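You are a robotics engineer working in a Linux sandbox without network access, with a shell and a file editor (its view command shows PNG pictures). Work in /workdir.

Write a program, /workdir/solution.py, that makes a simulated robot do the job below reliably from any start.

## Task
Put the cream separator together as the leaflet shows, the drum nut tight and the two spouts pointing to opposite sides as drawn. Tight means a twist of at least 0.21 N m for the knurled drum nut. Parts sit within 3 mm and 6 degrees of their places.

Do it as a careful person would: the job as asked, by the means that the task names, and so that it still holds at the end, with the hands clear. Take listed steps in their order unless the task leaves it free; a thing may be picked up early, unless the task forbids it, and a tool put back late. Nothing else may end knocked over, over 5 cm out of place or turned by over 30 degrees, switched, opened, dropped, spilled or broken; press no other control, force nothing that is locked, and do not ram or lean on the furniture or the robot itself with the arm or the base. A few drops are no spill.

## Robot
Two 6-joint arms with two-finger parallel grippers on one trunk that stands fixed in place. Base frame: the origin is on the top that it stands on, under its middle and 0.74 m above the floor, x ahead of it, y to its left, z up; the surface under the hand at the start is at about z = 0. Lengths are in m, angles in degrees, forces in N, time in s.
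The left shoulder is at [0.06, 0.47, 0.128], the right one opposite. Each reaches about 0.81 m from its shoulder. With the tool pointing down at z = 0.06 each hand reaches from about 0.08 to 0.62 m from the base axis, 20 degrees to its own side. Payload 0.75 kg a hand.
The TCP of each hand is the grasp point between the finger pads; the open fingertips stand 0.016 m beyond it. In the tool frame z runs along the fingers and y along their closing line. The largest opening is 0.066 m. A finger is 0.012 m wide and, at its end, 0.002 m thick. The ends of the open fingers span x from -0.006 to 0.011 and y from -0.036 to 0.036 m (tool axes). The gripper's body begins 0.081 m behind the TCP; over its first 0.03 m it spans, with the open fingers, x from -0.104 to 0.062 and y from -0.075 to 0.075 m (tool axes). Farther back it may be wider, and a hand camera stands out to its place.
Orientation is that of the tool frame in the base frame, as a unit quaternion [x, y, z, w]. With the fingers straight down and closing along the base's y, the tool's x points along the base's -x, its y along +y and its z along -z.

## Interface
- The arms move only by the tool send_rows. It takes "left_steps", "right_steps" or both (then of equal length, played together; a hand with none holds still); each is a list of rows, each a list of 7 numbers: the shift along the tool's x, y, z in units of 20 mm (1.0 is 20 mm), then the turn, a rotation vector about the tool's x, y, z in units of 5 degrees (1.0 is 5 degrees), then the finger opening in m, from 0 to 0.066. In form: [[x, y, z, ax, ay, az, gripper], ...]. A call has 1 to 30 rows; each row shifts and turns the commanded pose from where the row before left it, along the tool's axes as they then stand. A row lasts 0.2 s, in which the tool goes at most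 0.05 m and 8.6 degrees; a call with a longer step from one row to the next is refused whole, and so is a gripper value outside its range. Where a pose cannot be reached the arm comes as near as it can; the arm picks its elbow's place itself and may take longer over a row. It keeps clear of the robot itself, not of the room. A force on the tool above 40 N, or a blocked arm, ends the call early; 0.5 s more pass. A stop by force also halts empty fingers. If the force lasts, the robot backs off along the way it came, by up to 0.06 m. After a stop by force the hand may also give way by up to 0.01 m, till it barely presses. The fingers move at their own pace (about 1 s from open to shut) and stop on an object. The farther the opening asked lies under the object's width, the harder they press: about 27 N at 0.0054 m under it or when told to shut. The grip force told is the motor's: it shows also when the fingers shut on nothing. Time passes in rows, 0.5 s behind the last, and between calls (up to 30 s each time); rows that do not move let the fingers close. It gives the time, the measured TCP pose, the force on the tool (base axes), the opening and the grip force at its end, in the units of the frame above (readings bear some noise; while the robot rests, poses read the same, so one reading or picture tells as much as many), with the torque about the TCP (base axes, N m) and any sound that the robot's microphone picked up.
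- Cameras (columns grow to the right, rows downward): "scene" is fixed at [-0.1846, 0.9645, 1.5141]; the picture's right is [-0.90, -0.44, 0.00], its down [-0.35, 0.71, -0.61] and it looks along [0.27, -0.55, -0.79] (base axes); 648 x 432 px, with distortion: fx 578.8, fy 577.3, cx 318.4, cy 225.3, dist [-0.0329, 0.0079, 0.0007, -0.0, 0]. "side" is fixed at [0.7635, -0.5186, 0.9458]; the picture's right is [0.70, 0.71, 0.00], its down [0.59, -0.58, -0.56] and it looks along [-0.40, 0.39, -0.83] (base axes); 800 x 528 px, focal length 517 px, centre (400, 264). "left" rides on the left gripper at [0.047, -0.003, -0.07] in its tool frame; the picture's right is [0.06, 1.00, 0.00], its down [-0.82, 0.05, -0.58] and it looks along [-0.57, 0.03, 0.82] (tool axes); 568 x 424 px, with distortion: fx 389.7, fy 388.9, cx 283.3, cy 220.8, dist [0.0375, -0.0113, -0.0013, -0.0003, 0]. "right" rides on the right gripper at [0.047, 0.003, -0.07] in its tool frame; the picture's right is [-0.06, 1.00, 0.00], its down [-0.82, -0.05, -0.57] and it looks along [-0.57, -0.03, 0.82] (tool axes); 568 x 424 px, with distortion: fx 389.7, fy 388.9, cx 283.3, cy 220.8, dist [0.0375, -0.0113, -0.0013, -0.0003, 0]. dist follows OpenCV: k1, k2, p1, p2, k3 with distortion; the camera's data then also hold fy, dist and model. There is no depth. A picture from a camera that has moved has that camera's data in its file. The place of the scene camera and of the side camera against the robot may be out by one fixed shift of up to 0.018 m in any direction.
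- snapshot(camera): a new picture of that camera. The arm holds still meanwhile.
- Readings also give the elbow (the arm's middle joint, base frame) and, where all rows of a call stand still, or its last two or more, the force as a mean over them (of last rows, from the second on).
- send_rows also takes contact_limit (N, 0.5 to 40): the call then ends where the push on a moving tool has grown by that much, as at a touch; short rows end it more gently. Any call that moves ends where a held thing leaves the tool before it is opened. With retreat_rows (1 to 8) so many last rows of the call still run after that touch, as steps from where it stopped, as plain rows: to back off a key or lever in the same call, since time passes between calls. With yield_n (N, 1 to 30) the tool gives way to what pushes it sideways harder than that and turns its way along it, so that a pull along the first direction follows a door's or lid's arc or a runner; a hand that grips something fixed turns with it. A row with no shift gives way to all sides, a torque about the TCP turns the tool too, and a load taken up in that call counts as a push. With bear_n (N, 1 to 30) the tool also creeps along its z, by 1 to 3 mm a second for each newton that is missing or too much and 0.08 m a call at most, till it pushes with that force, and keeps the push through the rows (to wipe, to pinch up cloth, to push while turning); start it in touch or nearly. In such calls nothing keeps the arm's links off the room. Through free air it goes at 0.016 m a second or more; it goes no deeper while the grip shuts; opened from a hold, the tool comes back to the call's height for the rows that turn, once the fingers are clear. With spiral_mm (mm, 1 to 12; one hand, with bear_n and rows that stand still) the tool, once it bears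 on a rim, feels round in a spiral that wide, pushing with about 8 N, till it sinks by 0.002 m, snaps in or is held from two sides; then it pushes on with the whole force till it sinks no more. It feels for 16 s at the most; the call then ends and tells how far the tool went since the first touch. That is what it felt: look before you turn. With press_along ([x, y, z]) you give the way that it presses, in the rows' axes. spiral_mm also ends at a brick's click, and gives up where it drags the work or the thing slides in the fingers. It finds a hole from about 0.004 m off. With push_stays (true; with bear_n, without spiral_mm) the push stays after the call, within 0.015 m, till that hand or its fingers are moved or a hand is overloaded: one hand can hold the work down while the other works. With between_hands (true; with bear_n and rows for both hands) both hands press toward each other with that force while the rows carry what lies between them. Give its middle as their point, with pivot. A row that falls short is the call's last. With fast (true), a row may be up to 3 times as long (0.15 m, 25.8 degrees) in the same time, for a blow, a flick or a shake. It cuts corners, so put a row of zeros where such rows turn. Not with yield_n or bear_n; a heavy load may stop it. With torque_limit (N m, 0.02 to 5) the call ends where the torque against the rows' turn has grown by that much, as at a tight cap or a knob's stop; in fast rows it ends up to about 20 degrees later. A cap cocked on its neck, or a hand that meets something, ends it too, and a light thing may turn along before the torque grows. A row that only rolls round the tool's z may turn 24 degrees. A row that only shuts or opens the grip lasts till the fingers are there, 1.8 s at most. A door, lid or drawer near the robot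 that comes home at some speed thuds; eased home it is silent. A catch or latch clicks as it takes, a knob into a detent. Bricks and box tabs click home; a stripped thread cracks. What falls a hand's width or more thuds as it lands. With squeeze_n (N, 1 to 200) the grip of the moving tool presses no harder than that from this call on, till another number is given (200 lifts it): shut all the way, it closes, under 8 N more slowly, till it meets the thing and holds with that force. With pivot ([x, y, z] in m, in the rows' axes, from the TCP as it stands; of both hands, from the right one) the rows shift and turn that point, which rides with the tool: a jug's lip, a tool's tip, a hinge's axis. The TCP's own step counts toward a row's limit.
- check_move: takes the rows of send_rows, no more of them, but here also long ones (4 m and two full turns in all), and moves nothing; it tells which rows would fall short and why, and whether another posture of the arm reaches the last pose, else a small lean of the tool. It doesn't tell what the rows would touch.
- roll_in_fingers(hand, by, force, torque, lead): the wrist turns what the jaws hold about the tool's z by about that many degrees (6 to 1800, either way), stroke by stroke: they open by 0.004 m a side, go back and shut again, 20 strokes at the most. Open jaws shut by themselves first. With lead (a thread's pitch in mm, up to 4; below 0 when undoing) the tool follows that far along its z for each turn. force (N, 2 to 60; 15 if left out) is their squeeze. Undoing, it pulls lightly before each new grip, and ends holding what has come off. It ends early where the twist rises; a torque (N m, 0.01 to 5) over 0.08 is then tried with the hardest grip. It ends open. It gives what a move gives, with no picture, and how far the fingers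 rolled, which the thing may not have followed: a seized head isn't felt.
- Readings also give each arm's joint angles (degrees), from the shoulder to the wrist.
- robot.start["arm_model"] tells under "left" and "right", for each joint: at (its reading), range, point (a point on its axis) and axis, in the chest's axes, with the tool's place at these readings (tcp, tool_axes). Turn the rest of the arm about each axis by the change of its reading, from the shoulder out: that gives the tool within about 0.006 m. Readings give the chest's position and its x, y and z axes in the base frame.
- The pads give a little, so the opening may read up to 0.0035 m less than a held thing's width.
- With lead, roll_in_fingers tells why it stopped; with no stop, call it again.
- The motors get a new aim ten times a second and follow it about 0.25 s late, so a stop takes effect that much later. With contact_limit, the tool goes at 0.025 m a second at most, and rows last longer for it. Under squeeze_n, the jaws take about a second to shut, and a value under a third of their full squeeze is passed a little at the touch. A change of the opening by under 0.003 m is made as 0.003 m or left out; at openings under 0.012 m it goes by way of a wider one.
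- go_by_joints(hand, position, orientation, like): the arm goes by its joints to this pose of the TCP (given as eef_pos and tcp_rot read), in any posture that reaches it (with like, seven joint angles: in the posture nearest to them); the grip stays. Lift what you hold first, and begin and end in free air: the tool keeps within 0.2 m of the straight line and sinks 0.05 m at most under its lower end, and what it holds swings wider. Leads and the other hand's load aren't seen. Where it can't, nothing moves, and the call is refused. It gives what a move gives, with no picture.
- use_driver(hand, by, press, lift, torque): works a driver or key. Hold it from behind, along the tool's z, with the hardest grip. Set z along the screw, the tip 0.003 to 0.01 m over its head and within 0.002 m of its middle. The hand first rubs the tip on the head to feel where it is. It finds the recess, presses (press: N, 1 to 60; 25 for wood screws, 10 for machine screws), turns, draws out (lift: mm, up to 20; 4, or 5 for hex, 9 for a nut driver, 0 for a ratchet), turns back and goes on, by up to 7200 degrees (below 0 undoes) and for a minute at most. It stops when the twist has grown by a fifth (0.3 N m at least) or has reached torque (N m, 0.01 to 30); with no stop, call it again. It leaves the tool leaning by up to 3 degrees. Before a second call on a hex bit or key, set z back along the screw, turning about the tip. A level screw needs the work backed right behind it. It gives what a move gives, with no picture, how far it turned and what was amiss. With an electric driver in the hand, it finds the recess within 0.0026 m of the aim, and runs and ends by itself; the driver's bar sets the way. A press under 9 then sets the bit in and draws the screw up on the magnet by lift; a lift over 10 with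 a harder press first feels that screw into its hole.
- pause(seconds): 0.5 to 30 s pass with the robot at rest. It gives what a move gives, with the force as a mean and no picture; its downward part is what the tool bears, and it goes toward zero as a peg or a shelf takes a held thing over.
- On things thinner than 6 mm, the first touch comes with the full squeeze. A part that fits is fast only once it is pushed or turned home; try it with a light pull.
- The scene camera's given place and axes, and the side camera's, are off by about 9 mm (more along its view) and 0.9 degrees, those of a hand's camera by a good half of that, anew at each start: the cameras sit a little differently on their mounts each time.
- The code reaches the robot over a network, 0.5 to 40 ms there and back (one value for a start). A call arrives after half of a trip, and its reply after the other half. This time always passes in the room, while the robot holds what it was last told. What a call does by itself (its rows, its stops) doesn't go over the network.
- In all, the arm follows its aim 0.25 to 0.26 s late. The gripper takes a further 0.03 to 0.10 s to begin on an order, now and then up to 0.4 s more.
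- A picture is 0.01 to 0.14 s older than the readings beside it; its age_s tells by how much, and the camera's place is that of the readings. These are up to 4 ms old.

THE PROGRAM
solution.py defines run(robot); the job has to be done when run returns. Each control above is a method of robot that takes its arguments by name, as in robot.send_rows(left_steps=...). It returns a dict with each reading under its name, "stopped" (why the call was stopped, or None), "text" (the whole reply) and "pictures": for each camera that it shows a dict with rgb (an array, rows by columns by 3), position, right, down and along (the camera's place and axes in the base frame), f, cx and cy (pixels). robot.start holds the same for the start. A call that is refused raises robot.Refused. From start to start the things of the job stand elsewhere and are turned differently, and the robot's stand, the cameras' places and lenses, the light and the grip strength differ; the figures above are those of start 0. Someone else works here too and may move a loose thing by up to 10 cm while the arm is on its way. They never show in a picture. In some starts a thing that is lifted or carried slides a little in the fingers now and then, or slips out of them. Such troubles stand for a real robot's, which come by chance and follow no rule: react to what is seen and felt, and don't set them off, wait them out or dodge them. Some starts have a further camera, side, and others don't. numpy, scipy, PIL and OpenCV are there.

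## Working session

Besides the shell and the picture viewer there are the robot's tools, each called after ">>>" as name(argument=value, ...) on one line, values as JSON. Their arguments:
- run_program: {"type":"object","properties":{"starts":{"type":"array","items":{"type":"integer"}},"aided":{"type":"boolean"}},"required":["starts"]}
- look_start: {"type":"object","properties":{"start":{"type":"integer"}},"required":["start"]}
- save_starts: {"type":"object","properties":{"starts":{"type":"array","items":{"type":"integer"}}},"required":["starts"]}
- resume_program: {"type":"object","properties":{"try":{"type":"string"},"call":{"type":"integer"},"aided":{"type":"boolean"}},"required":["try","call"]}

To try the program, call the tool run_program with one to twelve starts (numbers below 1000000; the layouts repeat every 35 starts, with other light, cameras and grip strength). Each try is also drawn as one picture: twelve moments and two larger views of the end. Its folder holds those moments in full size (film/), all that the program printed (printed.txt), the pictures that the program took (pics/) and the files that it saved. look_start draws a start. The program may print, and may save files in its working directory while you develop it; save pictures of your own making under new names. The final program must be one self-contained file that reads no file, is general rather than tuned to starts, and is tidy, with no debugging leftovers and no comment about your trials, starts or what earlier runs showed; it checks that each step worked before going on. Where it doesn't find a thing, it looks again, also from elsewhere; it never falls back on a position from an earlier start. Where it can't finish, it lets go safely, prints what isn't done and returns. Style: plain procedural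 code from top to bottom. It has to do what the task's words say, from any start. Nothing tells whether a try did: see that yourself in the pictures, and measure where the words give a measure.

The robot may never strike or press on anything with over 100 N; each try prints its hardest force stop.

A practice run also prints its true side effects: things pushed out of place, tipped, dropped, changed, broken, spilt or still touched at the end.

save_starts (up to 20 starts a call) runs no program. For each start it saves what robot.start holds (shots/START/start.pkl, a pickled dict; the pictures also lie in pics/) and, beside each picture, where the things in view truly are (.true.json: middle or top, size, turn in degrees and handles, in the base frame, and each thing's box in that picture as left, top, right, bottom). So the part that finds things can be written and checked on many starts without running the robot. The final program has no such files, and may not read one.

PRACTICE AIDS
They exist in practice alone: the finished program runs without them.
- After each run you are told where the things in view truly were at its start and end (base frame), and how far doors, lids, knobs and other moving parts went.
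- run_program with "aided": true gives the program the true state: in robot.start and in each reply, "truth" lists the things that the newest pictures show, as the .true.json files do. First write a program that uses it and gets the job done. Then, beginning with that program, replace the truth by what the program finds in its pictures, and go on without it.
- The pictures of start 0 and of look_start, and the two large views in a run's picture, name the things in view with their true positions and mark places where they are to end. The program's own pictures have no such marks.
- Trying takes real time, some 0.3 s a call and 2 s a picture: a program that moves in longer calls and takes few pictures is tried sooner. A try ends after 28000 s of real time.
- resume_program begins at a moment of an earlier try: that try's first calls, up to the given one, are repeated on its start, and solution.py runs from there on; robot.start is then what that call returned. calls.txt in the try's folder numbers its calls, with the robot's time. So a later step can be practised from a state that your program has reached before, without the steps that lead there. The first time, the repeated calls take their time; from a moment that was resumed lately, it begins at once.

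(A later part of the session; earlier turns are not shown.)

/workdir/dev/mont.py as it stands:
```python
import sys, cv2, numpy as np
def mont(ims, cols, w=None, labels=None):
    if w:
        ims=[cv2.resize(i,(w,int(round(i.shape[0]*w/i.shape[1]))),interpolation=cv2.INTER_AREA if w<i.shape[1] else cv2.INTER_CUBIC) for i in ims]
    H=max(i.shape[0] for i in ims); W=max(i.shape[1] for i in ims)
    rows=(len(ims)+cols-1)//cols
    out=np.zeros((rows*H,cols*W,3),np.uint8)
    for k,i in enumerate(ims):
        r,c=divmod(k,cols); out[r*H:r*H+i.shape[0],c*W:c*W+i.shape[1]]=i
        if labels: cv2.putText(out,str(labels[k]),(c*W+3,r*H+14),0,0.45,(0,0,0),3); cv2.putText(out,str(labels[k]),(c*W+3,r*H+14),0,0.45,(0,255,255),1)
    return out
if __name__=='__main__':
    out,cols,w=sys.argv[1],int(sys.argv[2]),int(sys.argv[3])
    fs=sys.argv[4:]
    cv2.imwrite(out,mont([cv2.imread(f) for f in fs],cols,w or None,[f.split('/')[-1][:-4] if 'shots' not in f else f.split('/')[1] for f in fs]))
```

```bash
cd /workdir && cat src/60_finding.py src/65_looking.py
```

```text
# ---------------------------------------------------------------------------------------------
# Finding things

TABLE = np.array([[-40.0, -680.0], [760.0, 600.0]])           # where a thing can be reached at all
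LOOSE_FIT = spread(8.0, 4 * DEG)


def make_thing(name, pose, state="standing"):
    return Record(name=name, shape=SHAPES[name], pose=pose, state=state, hits=0.0, misses=0, turned=False)


def convincing(view, form, fit, quality=0.55):
    return fit is not None and fit.quality > quality and colour_share(view, form, fit) > 0.55


def upright(pose, form):
    return frame([pose[0, 3], pose[1, 3], form.rest])


def locate(view, form, pose, reach, others=()):
    """Fits a shape that is within reach of this pose. A fit from the pose itself is preferred."""
    widths = (2.5, 2, 1.5, 1.5, 1, 1)
    direct = fit_pose(view, form, pose, others, LOOSE_FIT, widths)
    if direct and direct.quality > 0.85:
        return direct
    tilts = grid(*[span(min(reach / 6, 6), 3) * DEG] * 2, [0])
    while True:
        shifts = sight_shifts(view, pose, reach, reach)
        pose = ranked_poses(view, form, [moved(pose, spin=tilt) for tilt in tilts], shifts, others)[0]
        if reach < 12:
            break
        reach /= 3
    found = fit_pose(view, form, pose, others, LOOSE_FIT, widths)
    return found if not direct or (found and found.quality > direct.quality + 0.03) else direct


def sight_base(view):
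    """Fits the base to the largest red patch of a view, which need not be calibrated yet."""
    form = SHAPES["base"]
    red = cv2.morphologyEx((colour_maps(view)["red"] & (view.covered == 0)).astype(np.uint8),
                           cv2.MORPH_CLOSE, np.ones((15, 15)))
    count, _, stats, centres = cv2.connectedComponentsWithStats(red)
    if count < 2 or stats[1:, 4].max() < 5000:
        return None
    centre = pixels_on_level(view, centres[1:][[stats[1:, 4].argmax()]], form.height / 2)[0]
    fit = locate(view, form, frame(centre * [1, 1, 0]), 40)
    return fit if convincing(view, form, fit) and fit.share > 0.7 else None


def sight_known(w, view, target=None):
    """Measures the things that the view should show, and counts for each whether it does."""
    for thing in present(w):
        if (thing.state == "held" or length(thing.pose[:3, 3] - view.pose[:3, 3]) > 560
                or sighting_of(view, thing)):
            continue
        others = present(w, thing)
        share = visible_edges(view, thing.shape, thing.pose, others)[2]
        if share < (0.1 if thing is target else 0.25 if thing.state == "seated" else 0.45):
            continue
        reach = doubt(w, view, thing)
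        fit = locate(view, thing.shape, thing.pose, reach, others)
        if (convincing(view, thing.shape, fit, 0.45 if thing is target else 0.55)
                and length((fit.pose - thing.pose)[:2, 3]) < 4 + 2 * reach):
            add_sighting(view, thing, fit)
            thing.hits, thing.misses = thing.hits + fit.quality * fit.share, 0
        elif share > 0.8:
            thing.misses += 1


def sighting_of(view, thing):
    return next((sighting for sighting in view.sightings if sighting.thing is thing), None)


def candidates(view, form, free, count):
    """The places where a standing shape lies best on the view's edges."""
    middle, eye, found = form.rest + form.height / 2, view.pose[:3, 3], []
    wanted = colour_maps(view)[form.colour] & (direction_maps(view).max(0) > 70) & free
    for pixel in grid(np.arange(36, view.size[0], 71), np.arange(36, view.size[1], 71)):
        centre = pixels_on_level(view, pixel[None], middle)[0]
        far = length(centre - eye)
        margin = 36 + form.radius * view.focal[0] / far * 0.7
        (left, top), (right, bottom) = np.maximum(pixel - margin, 0).astype(int), (pixel + margin).astype(int)
        if far > 600 or wanted[top:bottom, left:right].sum() < 25:
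            continue
        origin = centre - Z * form.height / 2
        points, tangents = outline(form, eye - origin, 5 * far / view.focal[0])
        pick = np.linspace(0, len(points) - 1, 70).astype(int)
        points = points[pick] + origin
        normals = unit(project(view, points + 0.1 * tangents[pick]) - project(view, points))[:, ::-1] * [1, -1]
        shifts = pixels_on_level(view, pixel + grid(span(36, 2), span(36, 2)), middle) - centre
        scores = edge_scores(view, points, normals, shifts)
        for _ in range(2):
            best = scores.argmax()
            found.append((scores[best], origin + shifts[best]))
            scores[length(shifts - shifts[best]) < form.radius] = 0
    places = []
    for score, place in sorted(found, key=lambda entry: -entry[0]):
        if (score > 0.2 and (place[:2] > TABLE[0]).all() and (place[:2] < TABLE[1]).all()
                and all(length(place - other) > form.radius for other in places)):
            places.append(place)
    return places[:count]


def overlap(first, second):
    apart = length(first.pose[:2, 3] - second.pose[:2, 3])
    return apart < 0.8 * (first.shape.radius + second.shape.radius)


def sight_new(w, view, names):
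    """Looks for things of these kinds in a calibrated view and adds them to the known ones."""
    free = (view.covered == 0).astype(np.uint8)
    for sighting in view.sightings:
        points = visible_edges(view, sighting.thing.shape, sighting.thing.pose)[0]
        if len(points):
            hull = cv2.convexHull(project(view, points).astype(np.int32))
            cv2.polylines(cv2.fillConvexPoly(free, hull, 0), [hull], True, 0, 9)
    known, found = present(w), []
    for name in names:
        form = SHAPES[name]
        for place in candidates(view, form, free > 0, 12 if name == "disc" else 3):
            thing = make_thing(name, frame(place))
            if any(overlap(thing, s.thing) and s.thing.hits > 1.5 for s in view.sightings):
                continue
            others = [other for other in known if not overlap(thing, other)]
            fit = locate(view, form, thing.pose, 5, others)
            if (convincing(view, form, fit, 0.6) and fit.share > 0.55 and lean_of(fit.pose) < 7 * DEG
                    and abs(fit.pose[2, 3] - form.rest) < 12):
                thing.pose, thing.hits = upright(fit.pose, form), fit.quality * fit.share
                found.append((fit.quality * np.sqrt(fit.share) * len(fit.pixels) ** 0.15, thing, fit))
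    for _, thing, fit in sorted(found, key=lambda entry: -entry[0]):
        rivals = [other for other in present(w) if other.state != "held" and overlap(thing, other)]
        if all(other.misses and (other.hits < 1.5 or other.name == thing.name) for other in rivals):
            for other in rivals:
                other.state = "gone"
            w.things.append(thing)
            add_sighting(view, thing, fit)


def mark_scores(w, views, name, poses):
    """How well a thing's marks lie on edges of these views at each of these poses."""
    edges = np.array(MARKS[name], float)
    counts = np.clip(length(edges[:, 1] - edges[:, 0]) / 6, 1, 14).astype(int)
    points = np.vstack([start + (end - start) * ((np.arange(count) + 0.5) / count)[:, None]
                        for (start, end), count in zip(edges, counts)])
    tangents = np.repeat(unit(edges[:, 1] - edges[:, 0]), counts, axis=0)
    poses = np.array(poses)
    points = np.einsum("pij,nj->pni", poses[:, :3, :3], points) + poses[:, None, :3, 3]
    tangents = np.einsum("pij,nj->pni", poses[:, :3, :3], tangents)
    total, count = np.zeros(len(poses)), np.zeros(len(poses))
    for view in views:
        pixels = project(view, points)
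        shown = in_sight(view, pixels) & (local(view.pose, points)[..., 2] > 10)
        if len(poses) < 1000:
            shown[shown] = unhidden(points[shown], view.pose[:3, 3], present(w))
        along = project(view, points[shown] + 0.1 * tangents[shown]) - pixels[shown]
        layers = np.round(np.arctan2(-along[:, 0], along[:, 1]) * 12 / np.pi).astype(int) % 12
        column, row = (pixels[shown] + 0.5).astype(int).T
        scores = np.zeros(shown.shape)
        scores[shown] = direction_maps(view)[layers, row, column] / 255
        if SHAPES[name].colour in ("blue", "yellow"):
            tinted = cv2.dilate(colour_maps(view)[SHAPES[name].colour].astype(np.uint8), np.ones((5, 5)))
            scores[shown] *= tinted[row, column]
        total, count = total + scores.sum(1), count + shown.sum(1)
    return total / (count + 0.7 * points.shape[1])


def find_yaw(w, thing, views):
    """Turns a thing about its axis to where its marks are seen. Tells whether they are, clearly."""
    yaws = span(45 if thing.name in ("base", "bottom") else 180, 1) * DEG
    scores = mark_scores(w, views, thing.name, [thing.pose @ frame(rotation=turn(yaw * Z)) for yaw in yaws])
    best = yaws[scores.argmax()]
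    near = np.abs(wrap(yaws - best)) < 3.5 * DEG
    if scores.max() < max(0.1, 2 * np.median(scores)):
        return False
    yaw = best + np.average(wrap(yaws - best)[near], weights=scores[near] ** 3)
    thing.pose[:3, :3], thing.turned = thing.pose[:3, :3] @ turn(yaw * Z), True
    return True


def find_leaflet(w, views):
    """Finds the leaflet's stand from its foot and side edges."""
    def best(places, count):
        poses = [frame([x, y, 0], turn(yaw * DEG * Z)) for x, y, yaw in places]
        return places[np.argsort(-mark_scores(w, views, "leaflet", poses))[:count]]

    views = [view for view in views if view.pose[0, 2] > 0]
    lines = best(grid(np.arange(480, 760, 2), [0], span(24, 1)), 12)
    places = np.vstack([line + grid([0], span(200, 2), [0]) @ turn(line[2] * DEG * Z).T for line in lines])
    x, y, yaw = best(places, 1)[0]
    return make_thing("leaflet", frame([x, y, 0], turn(yaw * DEG * Z) @ LEAFLET_LEAN))


# ---------------------------------------------------------------------------------------------
# Looking around

CAMERA = np.array([47.0, 0.0, -70.0])                         # in the tool's frame
SIGHT = unit(np.array([-0.42, 0.0, 0.9]))                     # from the camera past the fingertips
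CELLS = np.array([cell for cell in grid(np.arange(0, 750, 30), np.arange(-660, 601, 30), [25])
                  if 130 < min(length((cell - shoulder)[:2]) for shoulder in SHOULDER.values()) < 700])


def snapshot(w, arm):
    picture = w.robot.snapshot(camera=arm.hand)["pictures"][arm.hand]
    if arm.mount_quality < 0.9 and arm.width > WIDE - 1:
        find_mount(arm, picture)
    for view in w.views:
        view.light = view.directions = view.colours = None
    w.views.append(hand_view(arm, picture))
    return w.views[-1]


def forget_pictures(w):
    for view in w.views:
        view.rgb = view.light = view.directions = view.colours = view.covered = None


def missing(w):
    """The kinds of things of which not all are known for sure."""
    names = [step.name for step in STEPS] + ["holder"]
    sure = [thing.name for thing in present(w)
            if thing.state != "standing" or (thing.hits > 1.2 and thing.misses < 2)]
    return [name for name in dict.fromkeys(names) if sure.count(name) < names.count(name)]


def weed(w):
    """Drops the things that were seen by mistake, or twice, or have turned up elsewhere."""
    standing = [thing for thing in present(w, w.base) if thing.state == "standing"]
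    for thing in sorted(standing, key=lambda thing: thing.hits):
        kin = [other for other in present(w, thing) if other.name == thing.name]
        surplus = sum(other.hits > 1.2 and not other.misses for other in kin) >= max(
            sum(step.name == thing.name for step in STEPS), 1)
        if (thing.misses > 1.1 * thing.hits or (surplus and (thing.misses or thing.hits < 1.2))
                or any(other.state == "standing" and overlap(thing, other) for other in kin)):
            thing.state = "gone"


def study(w, view, target=None):
    """Measures all that a view shows, looks in it for what is missing, and calibrates the arm."""
    sight_known(w, view, target)
    calibrate(w)
    weed(w)
    if missing(w):
        sight_new(w, view, missing(w))
        calibrate(w)
    return view


def looking_at(target, axes, distance):
    return frame(target - axes @ (CAMERA + distance * SIGHT), axes)


def bearing_of(arm, place):
    offset = place - SHOULDER[arm.hand]
    return np.arctan2(offset[1], offset[0])


def view_from(w, arm, pose):
    """The view that the open hand would have at this pose; None if it cannot get there."""
    q = joints_for(arm, pose)
    if q is None or joint_room(arm, q) < 3 * DEG or room(w, arm, [q], hand_points(WIDE))[0] < 18:
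        return None
    return Record(**vars(arm.blank), pose=pose @ arm.mount, q=q, arm=arm, tool=pose)


def look_closely(w, arm, thing, yaw, tilt, level=0.5, back=0.0):
    """Takes a picture of a thing from close by, with the hand turned about like this if it can be.
    The camera aims at this share of the thing's height and stands so much farther back."""
    form, best = thing.shape, (np.inf, None)
    target = carry(thing.pose, Z * form.height * level)
    near = 125 + 1.2 * form.radius + 0.45 * form.height + back
    options = grid(span(180, 30) * DEG, np.arange(-12, 61, 12) * DEG, (0, 40, 100))
    costs = np.abs(options - [0, tilt, 0]) @ [1 / (30 * DEG), 1 / (16 * DEG), 1 / 40]
    for cost, (swing, lean, farther) in sorted(zip(costs, options), key=lambda entry: entry[0]):
        if cost >= best[0]:
            break
        view = view_from(w, arm, looking_at(target, pointing(yaw + swing, lean), near + farther))
        if view:
            share = visible_edges(view, form, thing.pose, present(w, thing))[2]
            best = min(best, (cost + 12 * max(0.8 - share, 0), view.tool), key=lambda entry: entry[0])
    if best[1] is None:
        raise Mishap(f"the {thing.name} cannot be looked at")
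    arm.opening = WIDE
    travel(w, arm, best[1])
    return snapshot(w, arm)


def coverage(w, view):
    """How well a view shows each cell of the table, from 0 to 0.9."""
    eye, shown = view.pose[:3, 3], local(view.pose, CELLS)[:, 2] > 0
    for offset in (22 * X, -22 * X, 22 * Y, -22 * Y):
        shown &= in_sight(view, project(view, CELLS + offset))
    shown[shown] = unhidden(CELLS[shown], eye, [thing for thing in present(w) if thing.shape.height > 50])
    return shown * np.clip((600 - length(CELLS - eye)) / 200, 0, 0.9)


def lookouts(w, arm):
    """Views of the table from all over an arm's reach."""
    inward, views = -np.sign(SHOULDER[arm.hand][1]), []
    for bearing, yaw in grid(np.arange(-45, 91, 15) * inward, (-45, 0, 45)) * DEG:
        for reach, height, tilt in ((190, 220, -22), (260, 250, -12), (350, 260, -8), (440, 240, -6),
                                    (480, 230, 2), (360, 340, 0)):
            view = view_from(w, arm, around_shoulder(arm, bearing, reach, height, yaw, tilt * DEG))
            if view:
                view.shown = coverage(w, view)
                views.append(view)
    return views


def search(w, found, unseen, limit):
    """Looks over the table, first where most is unseen, until found() is true."""
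    places = [view for arm in w.arms.values() for view in lookouts(w, arm)]

    def worth(place):
        way = np.abs(place.q - true_joints(place.arm)).max() / (40 * DEG)
        return place.shown @ unseen / (3 + way + 4 * (place.arm is not w.working))

    for _ in range(limit):
        if found() or not places:
            break
        place = places.pop(int(np.argmax([worth(place) for place in places])))
        arm = take_turn(w, place.arm)
        arm.opening = WIDE
        try:
            travel(w, arm, place.tool)
        except Mishap:
            continue
        unseen = unseen * (1 - coverage(w, study(w, snapshot(w, arm))))
        for thing in present(w):
            if thing.state == "standing" and thing.hits <= 1.2 and not thing.misses:
                unseen[length((CELLS - thing.pose[:3, 3])[:, :2]).argmin()] += 4


def find_base(w, arm):
    """Looks at the base from three sides, which gives the arm its first calibration."""
    seen = []
    for shift in ((0, 0), (0, 0), (0, 140), (0, -140), (-140, 0), (100, 0)):
        for swing, tilt in ((0, 22), (48, 6), (-48, 6)):
            target = (w.base.pose[:3, 3] if w.base else np.array([410.0, 0, 0])) + [*shift, 40]
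            axes = pointing(bearing_of(arm, target) + swing * DEG, tilt * DEG)
            place = view_from(w, arm, looking_at(target, axes, 255))
            if place is None or len(seen) >= 3:
                continue
            travel(w, take_turn(w, arm), place.tool)
            view = snapshot(w, arm)
            fit = sight_base(view)
            if fit:
                if w.base is None:
                    w.base = make_thing("base", upright(fit.pose, SHAPES["base"]), "seated")
                    w.things.append(w.base)
                add_sighting(view, w.base, fit)
                calibrate(w, 3)
                seen.append(view)
    if len(seen) < 2:
        raise Mishap(f"the {arm.hand} hand does not find the base")
    for view in seen:
        study(w, view)


def survey(w):
    """Calibrates both arms and finds the base, the leaflet and the parts."""
    for arm in w.arms.values():
        travel(w, arm, around_shoulder(arm, arm.read[0], 260, 260))
        park(w, arm)
    for arm in w.arms.values():
        find_base(w, arm)
    unseen = np.prod([1 - coverage(w, view) for view in w.views], axis=0)
    search(w, lambda: not set(missing(w)) - {"holder"}, unseen, 24)
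    for thing in present(w):
        if thing.name in MARKS and thing.name != "bottom":
            find_yaw(w, thing, [view for view in w.views if sighting_of(view, thing)])
    w.fixtures.append(find_leaflet(w, w.views))
    w.floor = 0.0
    forget_pictures(w)
```

```bash
cd /workdir && cat dev/harness.py dev/logs.py dev/fake.py dev/ed.py; ls runs | tail -20
```

```text
# ===== practice harness (not part of the final program) =====
import pickle as _pickle, time as _time, traceback as _tb, os as _os, json as _json
np.set_printoptions(precision=2, suppress=True, linewidth=220)
_CFG = globals().get('_CFG', {})
_CFG.update(_CFG.get('per', {}).get(int(''.join(c for c in _os.environ.get('LAY', _os.getcwd().split('start')[-1]) if c.isdigit()) or -1), {}))
class _Stop(BaseException): pass
class _Logged:
    def __init__(s, robot, n=0):
        s._r = robot; s.start = robot.start; s.Refused = robot.Refused; s.n = n; s.t = robot.start.get('t', 0)
        s.log = [dict(n=n, name='start', args={}, r=s._strip(robot.start))]; s.last = robot.start
    def _strip(s, r):
        r = dict(r); r['pictures'] = {k: {a: b for a, b in v.items() if a != 'rgb'} for k, v in (r.get('pictures') or {}).items()}; return r
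    def __getattr__(s, name):
        f = getattr(s._r, name)
        def call(**k):
            s.n += 1
            try: r = f(**k)
            except Exception as e:
                s.log.append(dict(n=s.n, name=name, args=k, r=None, err=str(e))); _note('REFUSED', name, str(e)[:200]); raise
            s.t = r.get('t', s.t); s.log.append(dict(n=s.n, name=name, args=k, r=s._strip(r)))
            if 't' in r: s.last = r
            head = r.get('text', '').split('t: ')[0].strip()
            if r.get('stopped') or (head and name != 'snapshot'): _note('  reply', name, (head or r['stopped'])[:300])
            for line in r.get('text', '').split('\n'):
                if 'sound' in line.lower(): _note('  SOUND', line[:200])
            return r
        return call
    def save(s): _pickle.dump(s.log, open('log.pkl', 'wb'))
_R = None; _W = None
def _note(*a):
    open('notes.txt', 'a').write(f'{_R.n if _R else 0} {_R.t if _R else 0:.0f} ' + ' '.join(str(round(float(x), 2)) if isinstance(x, (float, np.floating)) else str(x) for x in a) + '\n')
def _wrap(name, after=None, before=None):
    if name not in globals(): return
    f = globals()[name]
    def g(*a, **k):
        b = before(*a, **k) if before else None
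        r = f(*a, **k)
        if after: after(r, b, *a, **k)
        return r
    globals()[name] = g
def _pose(p): return f'{p[:3, 3]} lean {np.array([p[0, 2], p[1, 2]]) / DEG}'
def _overlay(w, view, extra=()):
    im = view.rgb[:, :, ::-1].copy()
    items = [(s.thing.shape, view.pose @ s.pose, f'{s.thing.name} {s.trust:.1f}', (0, 255, 0), s.thing) for s in view.sightings] + list(extra)
    for form, pose, label, col, th in items:
        px = project(view, visible_edges(view, form, pose, present(w, th) if th is not None else ())[0])
        for u in (px + .5).astype(int): im[u[1], u[0]] = col
        if len(px): u = tuple(px.mean(0).astype(int).tolist()); cv2.putText(im, label, (u[0] - 30, u[1]), 0, .4, (0, 0, 0), 3); cv2.putText(im, label, (u[0] - 30, u[1]), 0, .4, (0, 255, 255), 1)
    _os.makedirs('ov', exist_ok=True); cv2.imwrite(f'ov/{view.n:04d}.jpg', im, [1, 88])
def _snap(view, b, w, arm):
    view.n, view.width = _R.n, arm.width; _os.makedirs('vw', exist_ok=True); cv2.imwrite(f'vw/{view.n:04d}.png', view.rgb[:, :, ::-1]); _overlay(w, view)
def _study(r, b, w, view, *a):
    _note('  view', view.n, view.arm.hand, 'play', view.play / DEG, ' '.join(f'{s.thing.name}:{s.trust:.2f}' + ('' if s.thing.state != 'seated' else str(((view.pose @ s.pose) - s.thing.pose)[:3, 3].round(1))) for s in view.sightings), 'missed', [t.name for t in present(w) if t.misses])
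    _overlay(w, view)
def _held(fit, b, w, arm, step, view):
    view.held = (step.name, invert(view.pose) @ arm.held.pose)
    _note('  held', view.arm.hand, 'q %.2f share %.2f' % (fit.quality, fit.share), 'change', (arm.hold - b)[:3, 3], turn_between(b, arm.hold) / DEG, 'fit-hold', (fit.unbiased - arm.held.pose)[:3, 3], 'lean', arm.held.pose[:2, 2] / DEG, 'w', arm.width)
    _overlay(w, view, [(arm.held.shape, arm.held.pose, 'held', (255, 0, 255), arm.held)])
def _settle(r, b, w, arm, pose, point, *a):
    _note('  settle', _R.n - b[0], 'first', b[1], 'end', carry(tool_pose(arm), point) - carry(pose, point), turn_between(pose, tool_pose(arm)) / DEG)
def _plan(p, b, w, step, thing):
    _note('PLAN', step.name, thing.pose[:3, 3].round(), p and (p.arm.hand, 'tilt', round(p.tilt / DEG), 'pick', round(wrap(p.pick_yaw) / DEG), 'place', round(p.place_yaw / DEG), 'cost', round(float(p.cost), 1)), 'cpu', _time.process_time() - b)
def _save(w, tag):
    d = Record(**{**vars(w), 'robot': None}); keep = [(v, dict(vars(v))) for v in w.views]; forget_pictures(w)
    _os.makedirs('ck', exist_ok=True); _pickle.dump((_R.n, d), open(f'ck/{_R.n:04d}_{tag}.pkl'.replace(' ', ''), 'wb'))
    for v, k in keep: vars(v).update(k)
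    _note('CHECKPOINT', tag, 'cpu', round(_time.process_time()), _time.strftime('%H:%M:%S'), 'MB', __import__('resource').getrusage(0).ru_maxrss // 1024); _R.save()
    if tag == _CFG.get('stop'): raise _Stop
def _surveyed(r, b, w):
    _note('SURVEY', len(w.views), 'missing', missing(w), '|'.join(f'{t.name} {t.pose[:2, 3].round()} h{t.hits:.1f}' + (f' yaw {yaw_of(t.pose) / DEG:.0f}' if t.turned else '') for t in present(w)), 'leaflet', w.fixtures[-1].pose[:2, 3].round(), round(np.arctan2(-w.fixtures[-1].pose[0, 1], w.fixtures[-1].pose[1, 1]) / DEG))
    _save(w, 'survey')
def _seat(s, b, w, arm, step, thing):
    _note('SEAT', step.name, bool(s), step.seat, _pose(moved(thing.pose, -w.base.pose[:3, 3])), 'mate', (mate_of(w, step).pose - w.base.pose)[:2, 3]); _overlay(w, w.views[-1], [(thing.shape, thing.pose, '', (255, 0, 255), thing)])
_wrap('snapshot', _snap); _wrap('study', _study); _wrap('survey', _surveyed); _wrap('look_at_seat', _seat); _wrap('push_to_middle', lambda *a: _note('  pushed'))
_wrap('measure_hold', _held, lambda w, arm, *a: arm.hold.copy())
_wrap('find_yaw', lambda r, b, w, thing, views: _note('  yaw', thing.name, r, b / DEG, '->', yaw_of(thing.pose) / DEG), lambda w, thing, views: yaw_of(thing.pose))
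_wrap('press_down', lambda r, b, w, arm, **k: _state(arm, _STEP, f'press {k}'))
def _stepped(w, step, *a):
    global _STEP; _STEP = step
_wrap('settle', _settle, lambda w, arm, pose, point, *a: (_R.n, carry(tool_pose(arm), point) - carry(pose, point)))
_wrap('choose_grip', _plan, lambda *a: _time.process_time())
_wrap('set_fingers', lambda r, b, w, arm, *a: _note('  fingers', a, 'width', arm.width, 'force', _R.last[arm.hand + '_grip_force']))
def _state(arm, step, tag):
    p = tool_pose(arm) @ arm.hold
    _note('  state', tag, (p - seat_of(_W, step, 0))[:3, 3], 'yaw', yaw_of(p) / DEG, 'lean', p[:2, 2] / DEG, 'F', _R.last[arm.hand + '_force'], 'M', _R.last[arm.hand + '_moment'], 'w', arm.width)
_wrap('lower', lambda r, b, w, arm, step, *a: _state(arm, step, f'lower {np.round(a, 1)}'))
_wrap('pick_up', lambda r, b, w, step: r and _save(w, f'hold{len(w.stack)}'))
_wrap('do_step', lambda r, b, w, *a: _save(w, f'done{len(w.stack)}'), _stepped)
_wrap('bring', lambda r, b, w, *a: _save(w, f'entry{len(w.stack)}'))
_wrap('swing', lambda r, b, w, arm, start, centre, angle, *a: _note('  swing', round(angle / DEG), 'twist', arm.twist, 'F', _R.last[arm.hand + '_force'], 'M', _R.last[arm.hand + '_moment'], 'w', arm.width, 'lag', turn_between(turned_about(start, centre, angle * Z), tool_pose(arm)) / DEG, (tool_pose(arm) - turned_about(start, centre, angle * Z))[:3, 3]))
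_wrap('measure_height', lambda r, b, w, arm, step, thing, h: (_note('  height', h, '->', r, _pose(moved(thing.pose, -w.base.pose[:3, 3]))), _overlay(w, w.views[-1], [(thing.shape, thing.pose, '', (255, 0, 255), thing)])))
_mishap_init = lambda s, *a: (_note('MISHAP', *a), Exception.__init__(s, *a))[1]
Mishap.__init__ = _mishap_init
def _load(robot):
    n, w = _pickle.load(open(_CFG['resume'], 'rb')); w.robot = robot; robot.n = n
    for t in w.things + w.fixtures: t.shape = SHAPES[t.name]
    for h, a in w.arms.items():
        for k, v in vars(make_arm(h)).items(): vars(a).setdefault(k, v)
    return w
if 'only' in _CFG:
    class _Steps(list):
        def __getitem__(s, k): return list(s)[_CFG['only'][0] + k.start:_CFG['only'][1]]
    STEPS = _Steps(STEPS)
def _woke(w, *a):
    global _W; _W = w
if _CFG.get('resume'): wake = _load; survey = lambda w: None
_wrap('wake', _woke)
_run = run
def run(robot):
    global _R
    _R = robot = _Logged(robot)
    try: globals().get('experiment', _run)(robot)
    except _Stop: pass
    except Exception: print(_tb.format_exc()[-700:]); _note(_tb.format_exc())
    finally:
        if _W is not None: _CFG['stop'] = None; _save(_W, 'end')
        print('calls', robot.n, 't', robot.t, 'cpu', round(_time.process_time()), 'steps', _W and len(_W.stack))
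import sys; sys.path.insert(0,'/workdir'); sys.path.insert(0,'/workdir/dev')
import glob,pickle
exec(''.join(open(f).read() for f in sorted(glob.glob('/workdir/src/*.py'))))
np.set_printoptions(precision=2,suppress=True,linewidth=220)
def trace(f):
    L=pickle.load(open(f+'/log.pkl','rb')); cmd={}; out=[]
    for l in L:
        a=l['args']
        if l['r'] is None: continue
        if l['name']=='go_by_joints':
            h=a['hand']; cmd[h]=frame(np.array(a['position'])*1000,Rotation.from_quat(a['orientation']).as_matrix()); out.append(dict(n=l['n'],h=h,aims=[unchain(h,cmd[h])],q=read_joints(l['r'],h),r=l['r'],args=a))
        if l['name']=='send_rows':
            for h in HANDS:
                if h+'_steps' in a:
                    aims=[]
                    for r in a[h+'_steps']:
                        cmd[h]=cmd.get(h,read_pose(L[0]['r'],h))@frame(np.array(r[:3])*20,turn(np.array(r[3:6])*5*DEG)); aims.append(unchain(h,cmd[h]))
                    out.append(dict(n=l['n'],h=h,aims=aims,q=read_joints(l['r'],h),r=l['r'],args=a))
    return out
import json,os,time
from mont import mont
def picture(f):
    j=json.load(open(f[:-4]+'.json')); j['rgb']=cv2.imread(f)[:,:,::-1].copy(); return j
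def draw(view,fits=(),scale=1,mask=True):
    im=cv2.resize(view.rgb[:,:,::-1],None,fx=scale,fy=scale,interpolation=cv2.INTER_CUBIC)
    if mask:
        cs,_=cv2.findContours(view.covered,cv2.RETR_LIST,cv2.CHAIN_APPROX_NONE); cv2.polylines(im,[(c*scale).astype(np.int32) for c in cs],True,(255,0,255))
    for f in fits:
        px,label=f[0],f[1]; col=f[2] if len(f)>2 else (0,255,0)
        for p in px:
            u=((p+.5)*scale).astype(int)
            if 0<=u[0]<im.shape[1] and 0<=u[1]<im.shape[0]: im[u[1],u[0]]=col
        if len(px) and label: u=tuple((px.mean(0)*scale).astype(int).tolist()); cv2.putText(im,label,(u[0]-30,u[1]),0,.45,(0,0,0),3); cv2.putText(im,label,(u[0]-30,u[1]),0,.45,(0,255,255),1)
    return im
def load(f):
    n,w=pickle.load(open(f,'rb'))
    for t in w.things + w.fixtures: t.shape = SHAPES[t.name]
    return w
def revive(v,*runs):
    f=[f for f in (f'/workdir/runs/{run}/vw/{v.n:04d}.png' for run in runs) if os.path.exists(f)][0]
    v.rgb=cv2.imread(f)[:,:,::-1].copy(); v.light=v.directions=v.colours=None
    v.covered=finger_cover(v,Record(mount=v.arm.mount,width=getattr(v,'width',66))); return v
def zoom(view,items,scale=3,box=None):
    im=cv2.resize(view.rgb[:,:,::-1],None,fx=scale,fy=scale,interpolation=cv2.INTER_CUBIC)
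    im=(255*(im/255.)**0.7).astype(np.uint8)
    for px,col in items:
        for p in px: cv2.circle(im,tuple((((p+.5)*scale-.5)*16).round().astype(int).tolist()),20,col,-1,cv2.LINE_AA,4)
    if box is None:
        a=np.vstack([px for px,_ in items]); box=np.r_[np.maximum(a.min(0)-25,0),a.max(0)+25]
    b=(np.array(box)*scale).astype(int); return im[b[1]:b[3],b[0]:b[2]]
"""Offline stand-in for the robot (own renderer, no physics), for testing the program's logic."""
import sys, os, pickle, shutil, json
sys.path.insert(0, '/workdir/dev')
import glob
os.environ['LAY'] = sys.argv[1]
_CFG = eval(os.environ.get('CFG', 'dict()'))
exec(''.join(open(f).read() for f in sorted(glob.glob('/workdir/src/*.py'))) + (open(os.environ['EXTRA']).read() if 'EXTRA' in os.environ else '') + open('/workdir/dev/harness.py').read())
COL = dict(red=(150, 35, 35), white=(225, 225, 225), black=(40, 40, 42), yellow=(200, 165, 40), blue=(50, 110, 190), orange=(235, 115, 35))
def quads(form):
    Q = []; a = np.linspace(0, 2 * np.pi, 41); c = np.c_[np.cos(a), np.sin(a), 0 * a]
    P = form.profile
    for p0, p1 in zip(P, P[1:]):
        L = np.linspace(p0, p1, int(length(p1 - p0) / 12) + 2)
        for (r0, z0), (r1, z1) in zip(L, L[1:]):
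            A, B = c * r0 + z0 * Z, c * r1 + z1 * Z; Q.append(np.stack([A[:-1], A[1:], B[1:], B[:-1]], 1))
    return np.concatenate(Q)
def boxq(lo, hi):
    g = grid(*zip(lo, hi)); return g[[[0, 1, 3, 2], [4, 6, 7, 5], [0, 4, 5, 1], [2, 3, 7, 6], [0, 2, 6, 4], [1, 5, 7, 3]]]
class Fake:
    class Refused(Exception): pass
    def __init__(s, lay, seed=0):
        s.rng = np.random.default_rng(seed); s.t = 0; s.things = []; s.arms = {}; s.seated = []; s.worst = (99, None)
        for n, x, y, yaw in lay['things']:
            t = make_thing(n, frame([x, y, SHAPES[n].rest], turn(yaw * DEG * Z))); t.q = quads(t.shape); s.things.append(t)
            if 'spout' in n:
                e = np.array(MARKS[n], float); t.q = np.concatenate([t.q, [[e[0][0], e[0][1], e[1][1], e[1][0]], [e[3][0], e[3][1], e[2][1], e[2][0]], [e[2][0], e[2][1], e[0][1], e[0][0]] - 7 * Z]])
            if n == 'seal':
                k = make_thing('seal stand', t.pose @ frame([0, 0, -16])); k.q = np.concatenate([boxq((-36, -40, 0), (36, 40, 6))]); k.low = True; s.things.append(k)
        x, y, yaw = lay['leaflet']; t = make_thing('leaflet', frame([x, y, 0], turn(yaw * DEG * Z) @ LEAFLET_LEAN))
        t.q = np.array([[(0, a, b), (0, a, b + 29), (0, a + 42, b + 29), (0, a + 42, b)] for a in range(-210, 210, 42) for b in range(0, 290, 29)], float); s.things.append(t)
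        s.base = s.things[[t.name for t in s.things].index('base')]
        S = pickle.load(open('/workdir/shots/0/start.pkl', 'rb'))
        for h in HANDS:
            a = make_arm(h); a.read = read_joints(S, h); a.command = chain(h, a.read)[0]; a.offsets = s.rng.normal(0, 1.8, 6) * DEG
            a.pic = {k: v for k, v in S['pictures'][h].items() if k != 'rgb'}; a.told_mount = invert(a.command) @ make_view(S['pictures'][h]).told
            a.mount = moved(a.told_mount, s.rng.normal(0, 3, 3), s.rng.normal(0, .2, 3) * DEG); a.trail = s.rng.normal(0, .08, 6) * DEG * np.ones((2, 1)); s.arms[h] = a
        s.start = s.reply(); s.start['pictures'] = {h: s.picture(h) for h in HANDS}
    def picture(s, h):
        a = s.arms[h]; told = chain(h, a.read)[0] @ a.told_mount; p = dict(a.pic, position=told[:3, 3] / 1000, right=told[:3, 0], down=told[:3, 1], along=told[:3, 2], rgb=np.zeros((424, 568, 3), np.uint8))
        v = make_view(p); v.pose = tool_pose(a) @ a.mount; eye = v.pose[:3, 3]; im = np.full((424 * 3, 568 * 3, 3), 128, np.uint8); Q = []; C = []; D = []
        for t in s.things:
            q = carry(t.pose, t.q); n = unit(np.cross(q[:, 2] - q[:, 0], q[:, 3] - q[:, 1])); ok = (local(v.pose, q)[..., 2].min(1) > 15) & ((n * (eye - q[:, 0])).sum(1) > 0)
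            Q.append(q[ok]); C.append(np.outer(.7 + .28 * n[ok] @ unit(np.array([.3, .2, 1])), COL[t.shape.colour])); D.append(length(q[ok].mean(1) - eye) + 200 * hasattr(t, 'low'))
        Q, C, D = map(np.concatenate, (Q, C, D)); px = project(v, Q); ok = (px.max(1) > 0).all(1) & (px.min(1) < v.size).all(1) & (np.abs(px).max((1, 2)) < 1500)
        px = (((px + .5) * 3 - .5) * 16).round().astype(np.int32)
        for i in np.flatnonzero(ok)[np.argsort(-D[ok])]: cv2.fillConvexPoly(im, px[i], C[i].tolist(), 8, 4)
        v.pose = a.mount; c = finger_corners(a.width)
        for side in (1, -1): cv2.fillPoly(im, [(((project(v, np.vstack([c[0] + [[0, 60, -40], [3, 60, -14], [3, 6.3, -14]], c, c[-1] + [[-9, 2.5, -24], [0, 60, -24]]]) * [1, side, 1]) + .5) * 3 - .5) * 16).round().astype(np.int32)], (30, 30, 30), 8, 4)
        im = cv2.GaussianBlur(cv2.resize(im, (568, 424), interpolation=cv2.INTER_AREA), (0, 0), .6)
        p['rgb'] = np.clip(im + s.rng.normal(0, 1.5, im.shape), 0, 255).astype(np.uint8); return p
    def reply(s, stopped=None):
        r = dict(t=round(s.t, 1), stopped=stopped, text='', pictures={})
        for h, a in s.arms.items():
            p = chain(h, a.read)[0]; j = a.read / DEG * JOINT_SIGNS[h]
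            r.update({h + '_eef_pos': p[:3, 3] / 1000, h + '_tcp_rot': Rotation.from_matrix(p[:3, :3]).as_quat(), h + '_force': [0, 0, 0], h + '_moment': [0, 0, .5], h + '_gripper_width': a.width / 1000, h + '_grip_force': 0, h + '_joint angles': np.r_[j[:2], 0, j[2:]]})
        return r
    def snapshot(s, camera): return dict(pictures={camera: s.picture(camera)})
    def follow(s, a):
        aim = unchain(a.hand, a.command); assert aim is not None and (aim > JOINT_RANGE[0]).all() and (aim < JOINT_RANGE[1]).all(), ('unreachable aim', aim)
        back, forth = trailing(a, aim); q = np.clip(a.read, aim - forth, aim - back); a.read = q + (q != a.read) * s.rng.normal(0, .04, 6) * DEG
        if a.held: a.held.pose = tool_pose(a) @ a.hold
        W = Record(things=[t for t in s.things if t.name != 'seal stand'], fixtures=[], floor=-5, arms={h: Record(held=None) for h in HANDS})
        near = [t for t in s.things if length(t.pose[:2, 3] - carry(tool_pose(a), TIPS)[:2]) < t.shape.radius + 3]
        g = room(W, a, [true_joints(a)], load_points(a) if not s.base in near else hand_points(a.width, False), *[t for t in near if t.state == 'standing' or a.held is None])[0]
        if g < s.worst[0]: s.worst = (round(float(g), 1), _R.n)
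    def go_by_joints(s, hand, position, orientation):
        a = s.arms[hand]; a.command = frame(1000 * np.array(position), Rotation.from_quat(orientation).as_matrix()); s.follow(a); s.t += 1; return s.reply()
    def step_of(s, t): return [k for k in STEPS if k.name == t.name][sum(u.name == t.name for u in s.seated if u is not t) if t.name == 'disc' else 0]
    def send_rows(s, left_steps=None, right_steps=None, **k):
        a = s.arms['left' if left_steps else 'right']; rows = left_steps or right_steps; assert len(rows) <= 30; s.t += .5
        for i, r in enumerate(rows):
            assert length(np.array(r[:3])) <= 2.5 and length(np.array(r[3:6])) <= 1.72; old = a.read
            a.command = a.command @ frame(np.array(r[:3]) * 20, turn(np.array(r[3:6]) * 5 * DEG)); s.follow(a); s.t += .2 + (len(rows) == 1)
            want = r[6] * 1000; tips = carry(tool_pose(a), TIPS)
            if a.held and want > a.width:
                t = a.held; a.held = None; t.state = 'standing'; off = length((t.pose - s.base.pose)[:2, 3])
                if off < 5: t.pose = frame([*s.base.pose[:2, 3], s.step_of(t).seat], turn(yaw_of(t.pose) * Z)); t.state = 'seated'; s.seated += [t] * (not any(t is u for u in s.seated))
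                else: t.pose = frame([*t.pose[:2, 3], 0], turn(yaw_of(t.pose) * Z)); print('put down', t.name, off)
            if not a.held and want == 0:
                for t in s.things:
                    if any(k.name == t.name for k in STEPS):
                        st = s.step_of(t); p = local(t.pose, tips)
                        if abs(length(p[:2]) - st.wall) < 4 and abs(p[2] - st.tips) < 4 and (not a.held or t.pose[2, 3] > a.held.pose[2, 3]): a.held, a.hold, a.width = t, invert(tool_pose(a)) @ t.pose, st.width - 1
            if not a.held: a.width = want
            elif length((a.held.pose - s.base.pose)[:2, 3]) < 5 and a.held.pose[2, 3] < s.step_of(a.held).seat - .3:
                d = s.step_of(a.held).seat - a.held.pose[2, 3]; a.read = unchain(a.hand, raised(chain(a.hand, a.read)[0], d)); a.held.pose = tool_pose(a) @ a.hold
                if 'contact_limit' in k:
                    a.command[2, 3] = chain(a.hand, a.read)[0][2, 3]; return s.reply(f"stopped in row {i + 1}: the force on the tool changed by as much as was asked; the commanded pose now lies on the row's line")
        return s.reply()
if __name__ == '__main__':
    LAY = json.load(open('/workdir/dev/layouts.json'))
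    for k in sys.argv[1:]:
        d = f'/tmp/fake{k}'; shutil.rmtree(d, ignore_errors=True); os.makedirs(d); os.chdir(d); f = Fake(LAY[k], int(k)); run(f); print(k, 'closest', f.worst)
def sub(f,a,b):
    f='/workdir/'+f; s=open(f).read(); assert s.count(a)==1,(f,s.count(a),a); open(f,'w').write(s.replace(a,b))
def redo(f,name,text):
    import re
    f='/workdir/'+f; s=open(f).read(); m=re.search(r'^def '+name+r'\(.*?(?=^\S|\Z)',s[:],re.S|re.M)
    a=s.index('def '+name+'(') if s.startswith('def '+name+'(') else s.index('\ndef '+name+'(')+1
    m=re.search(r'\n\n\n(?=\S)',s[a:]); b=a+m.start() if m else len(s.rstrip('\n'))
    open(f,'w').write(s[:a]+text.strip('\n')+s[b:] if text.strip() else s[:a-3]+s[b:])
011_start0
012_start0
013_start0
014_start0
015_start0
016_start0
016_start13
017_start0
017_start13
017_start16
017_start30
018_start0
019_start10
019_start3
019_start4
019_start5
019_start6
019_start7
019_start8
019_start9
```

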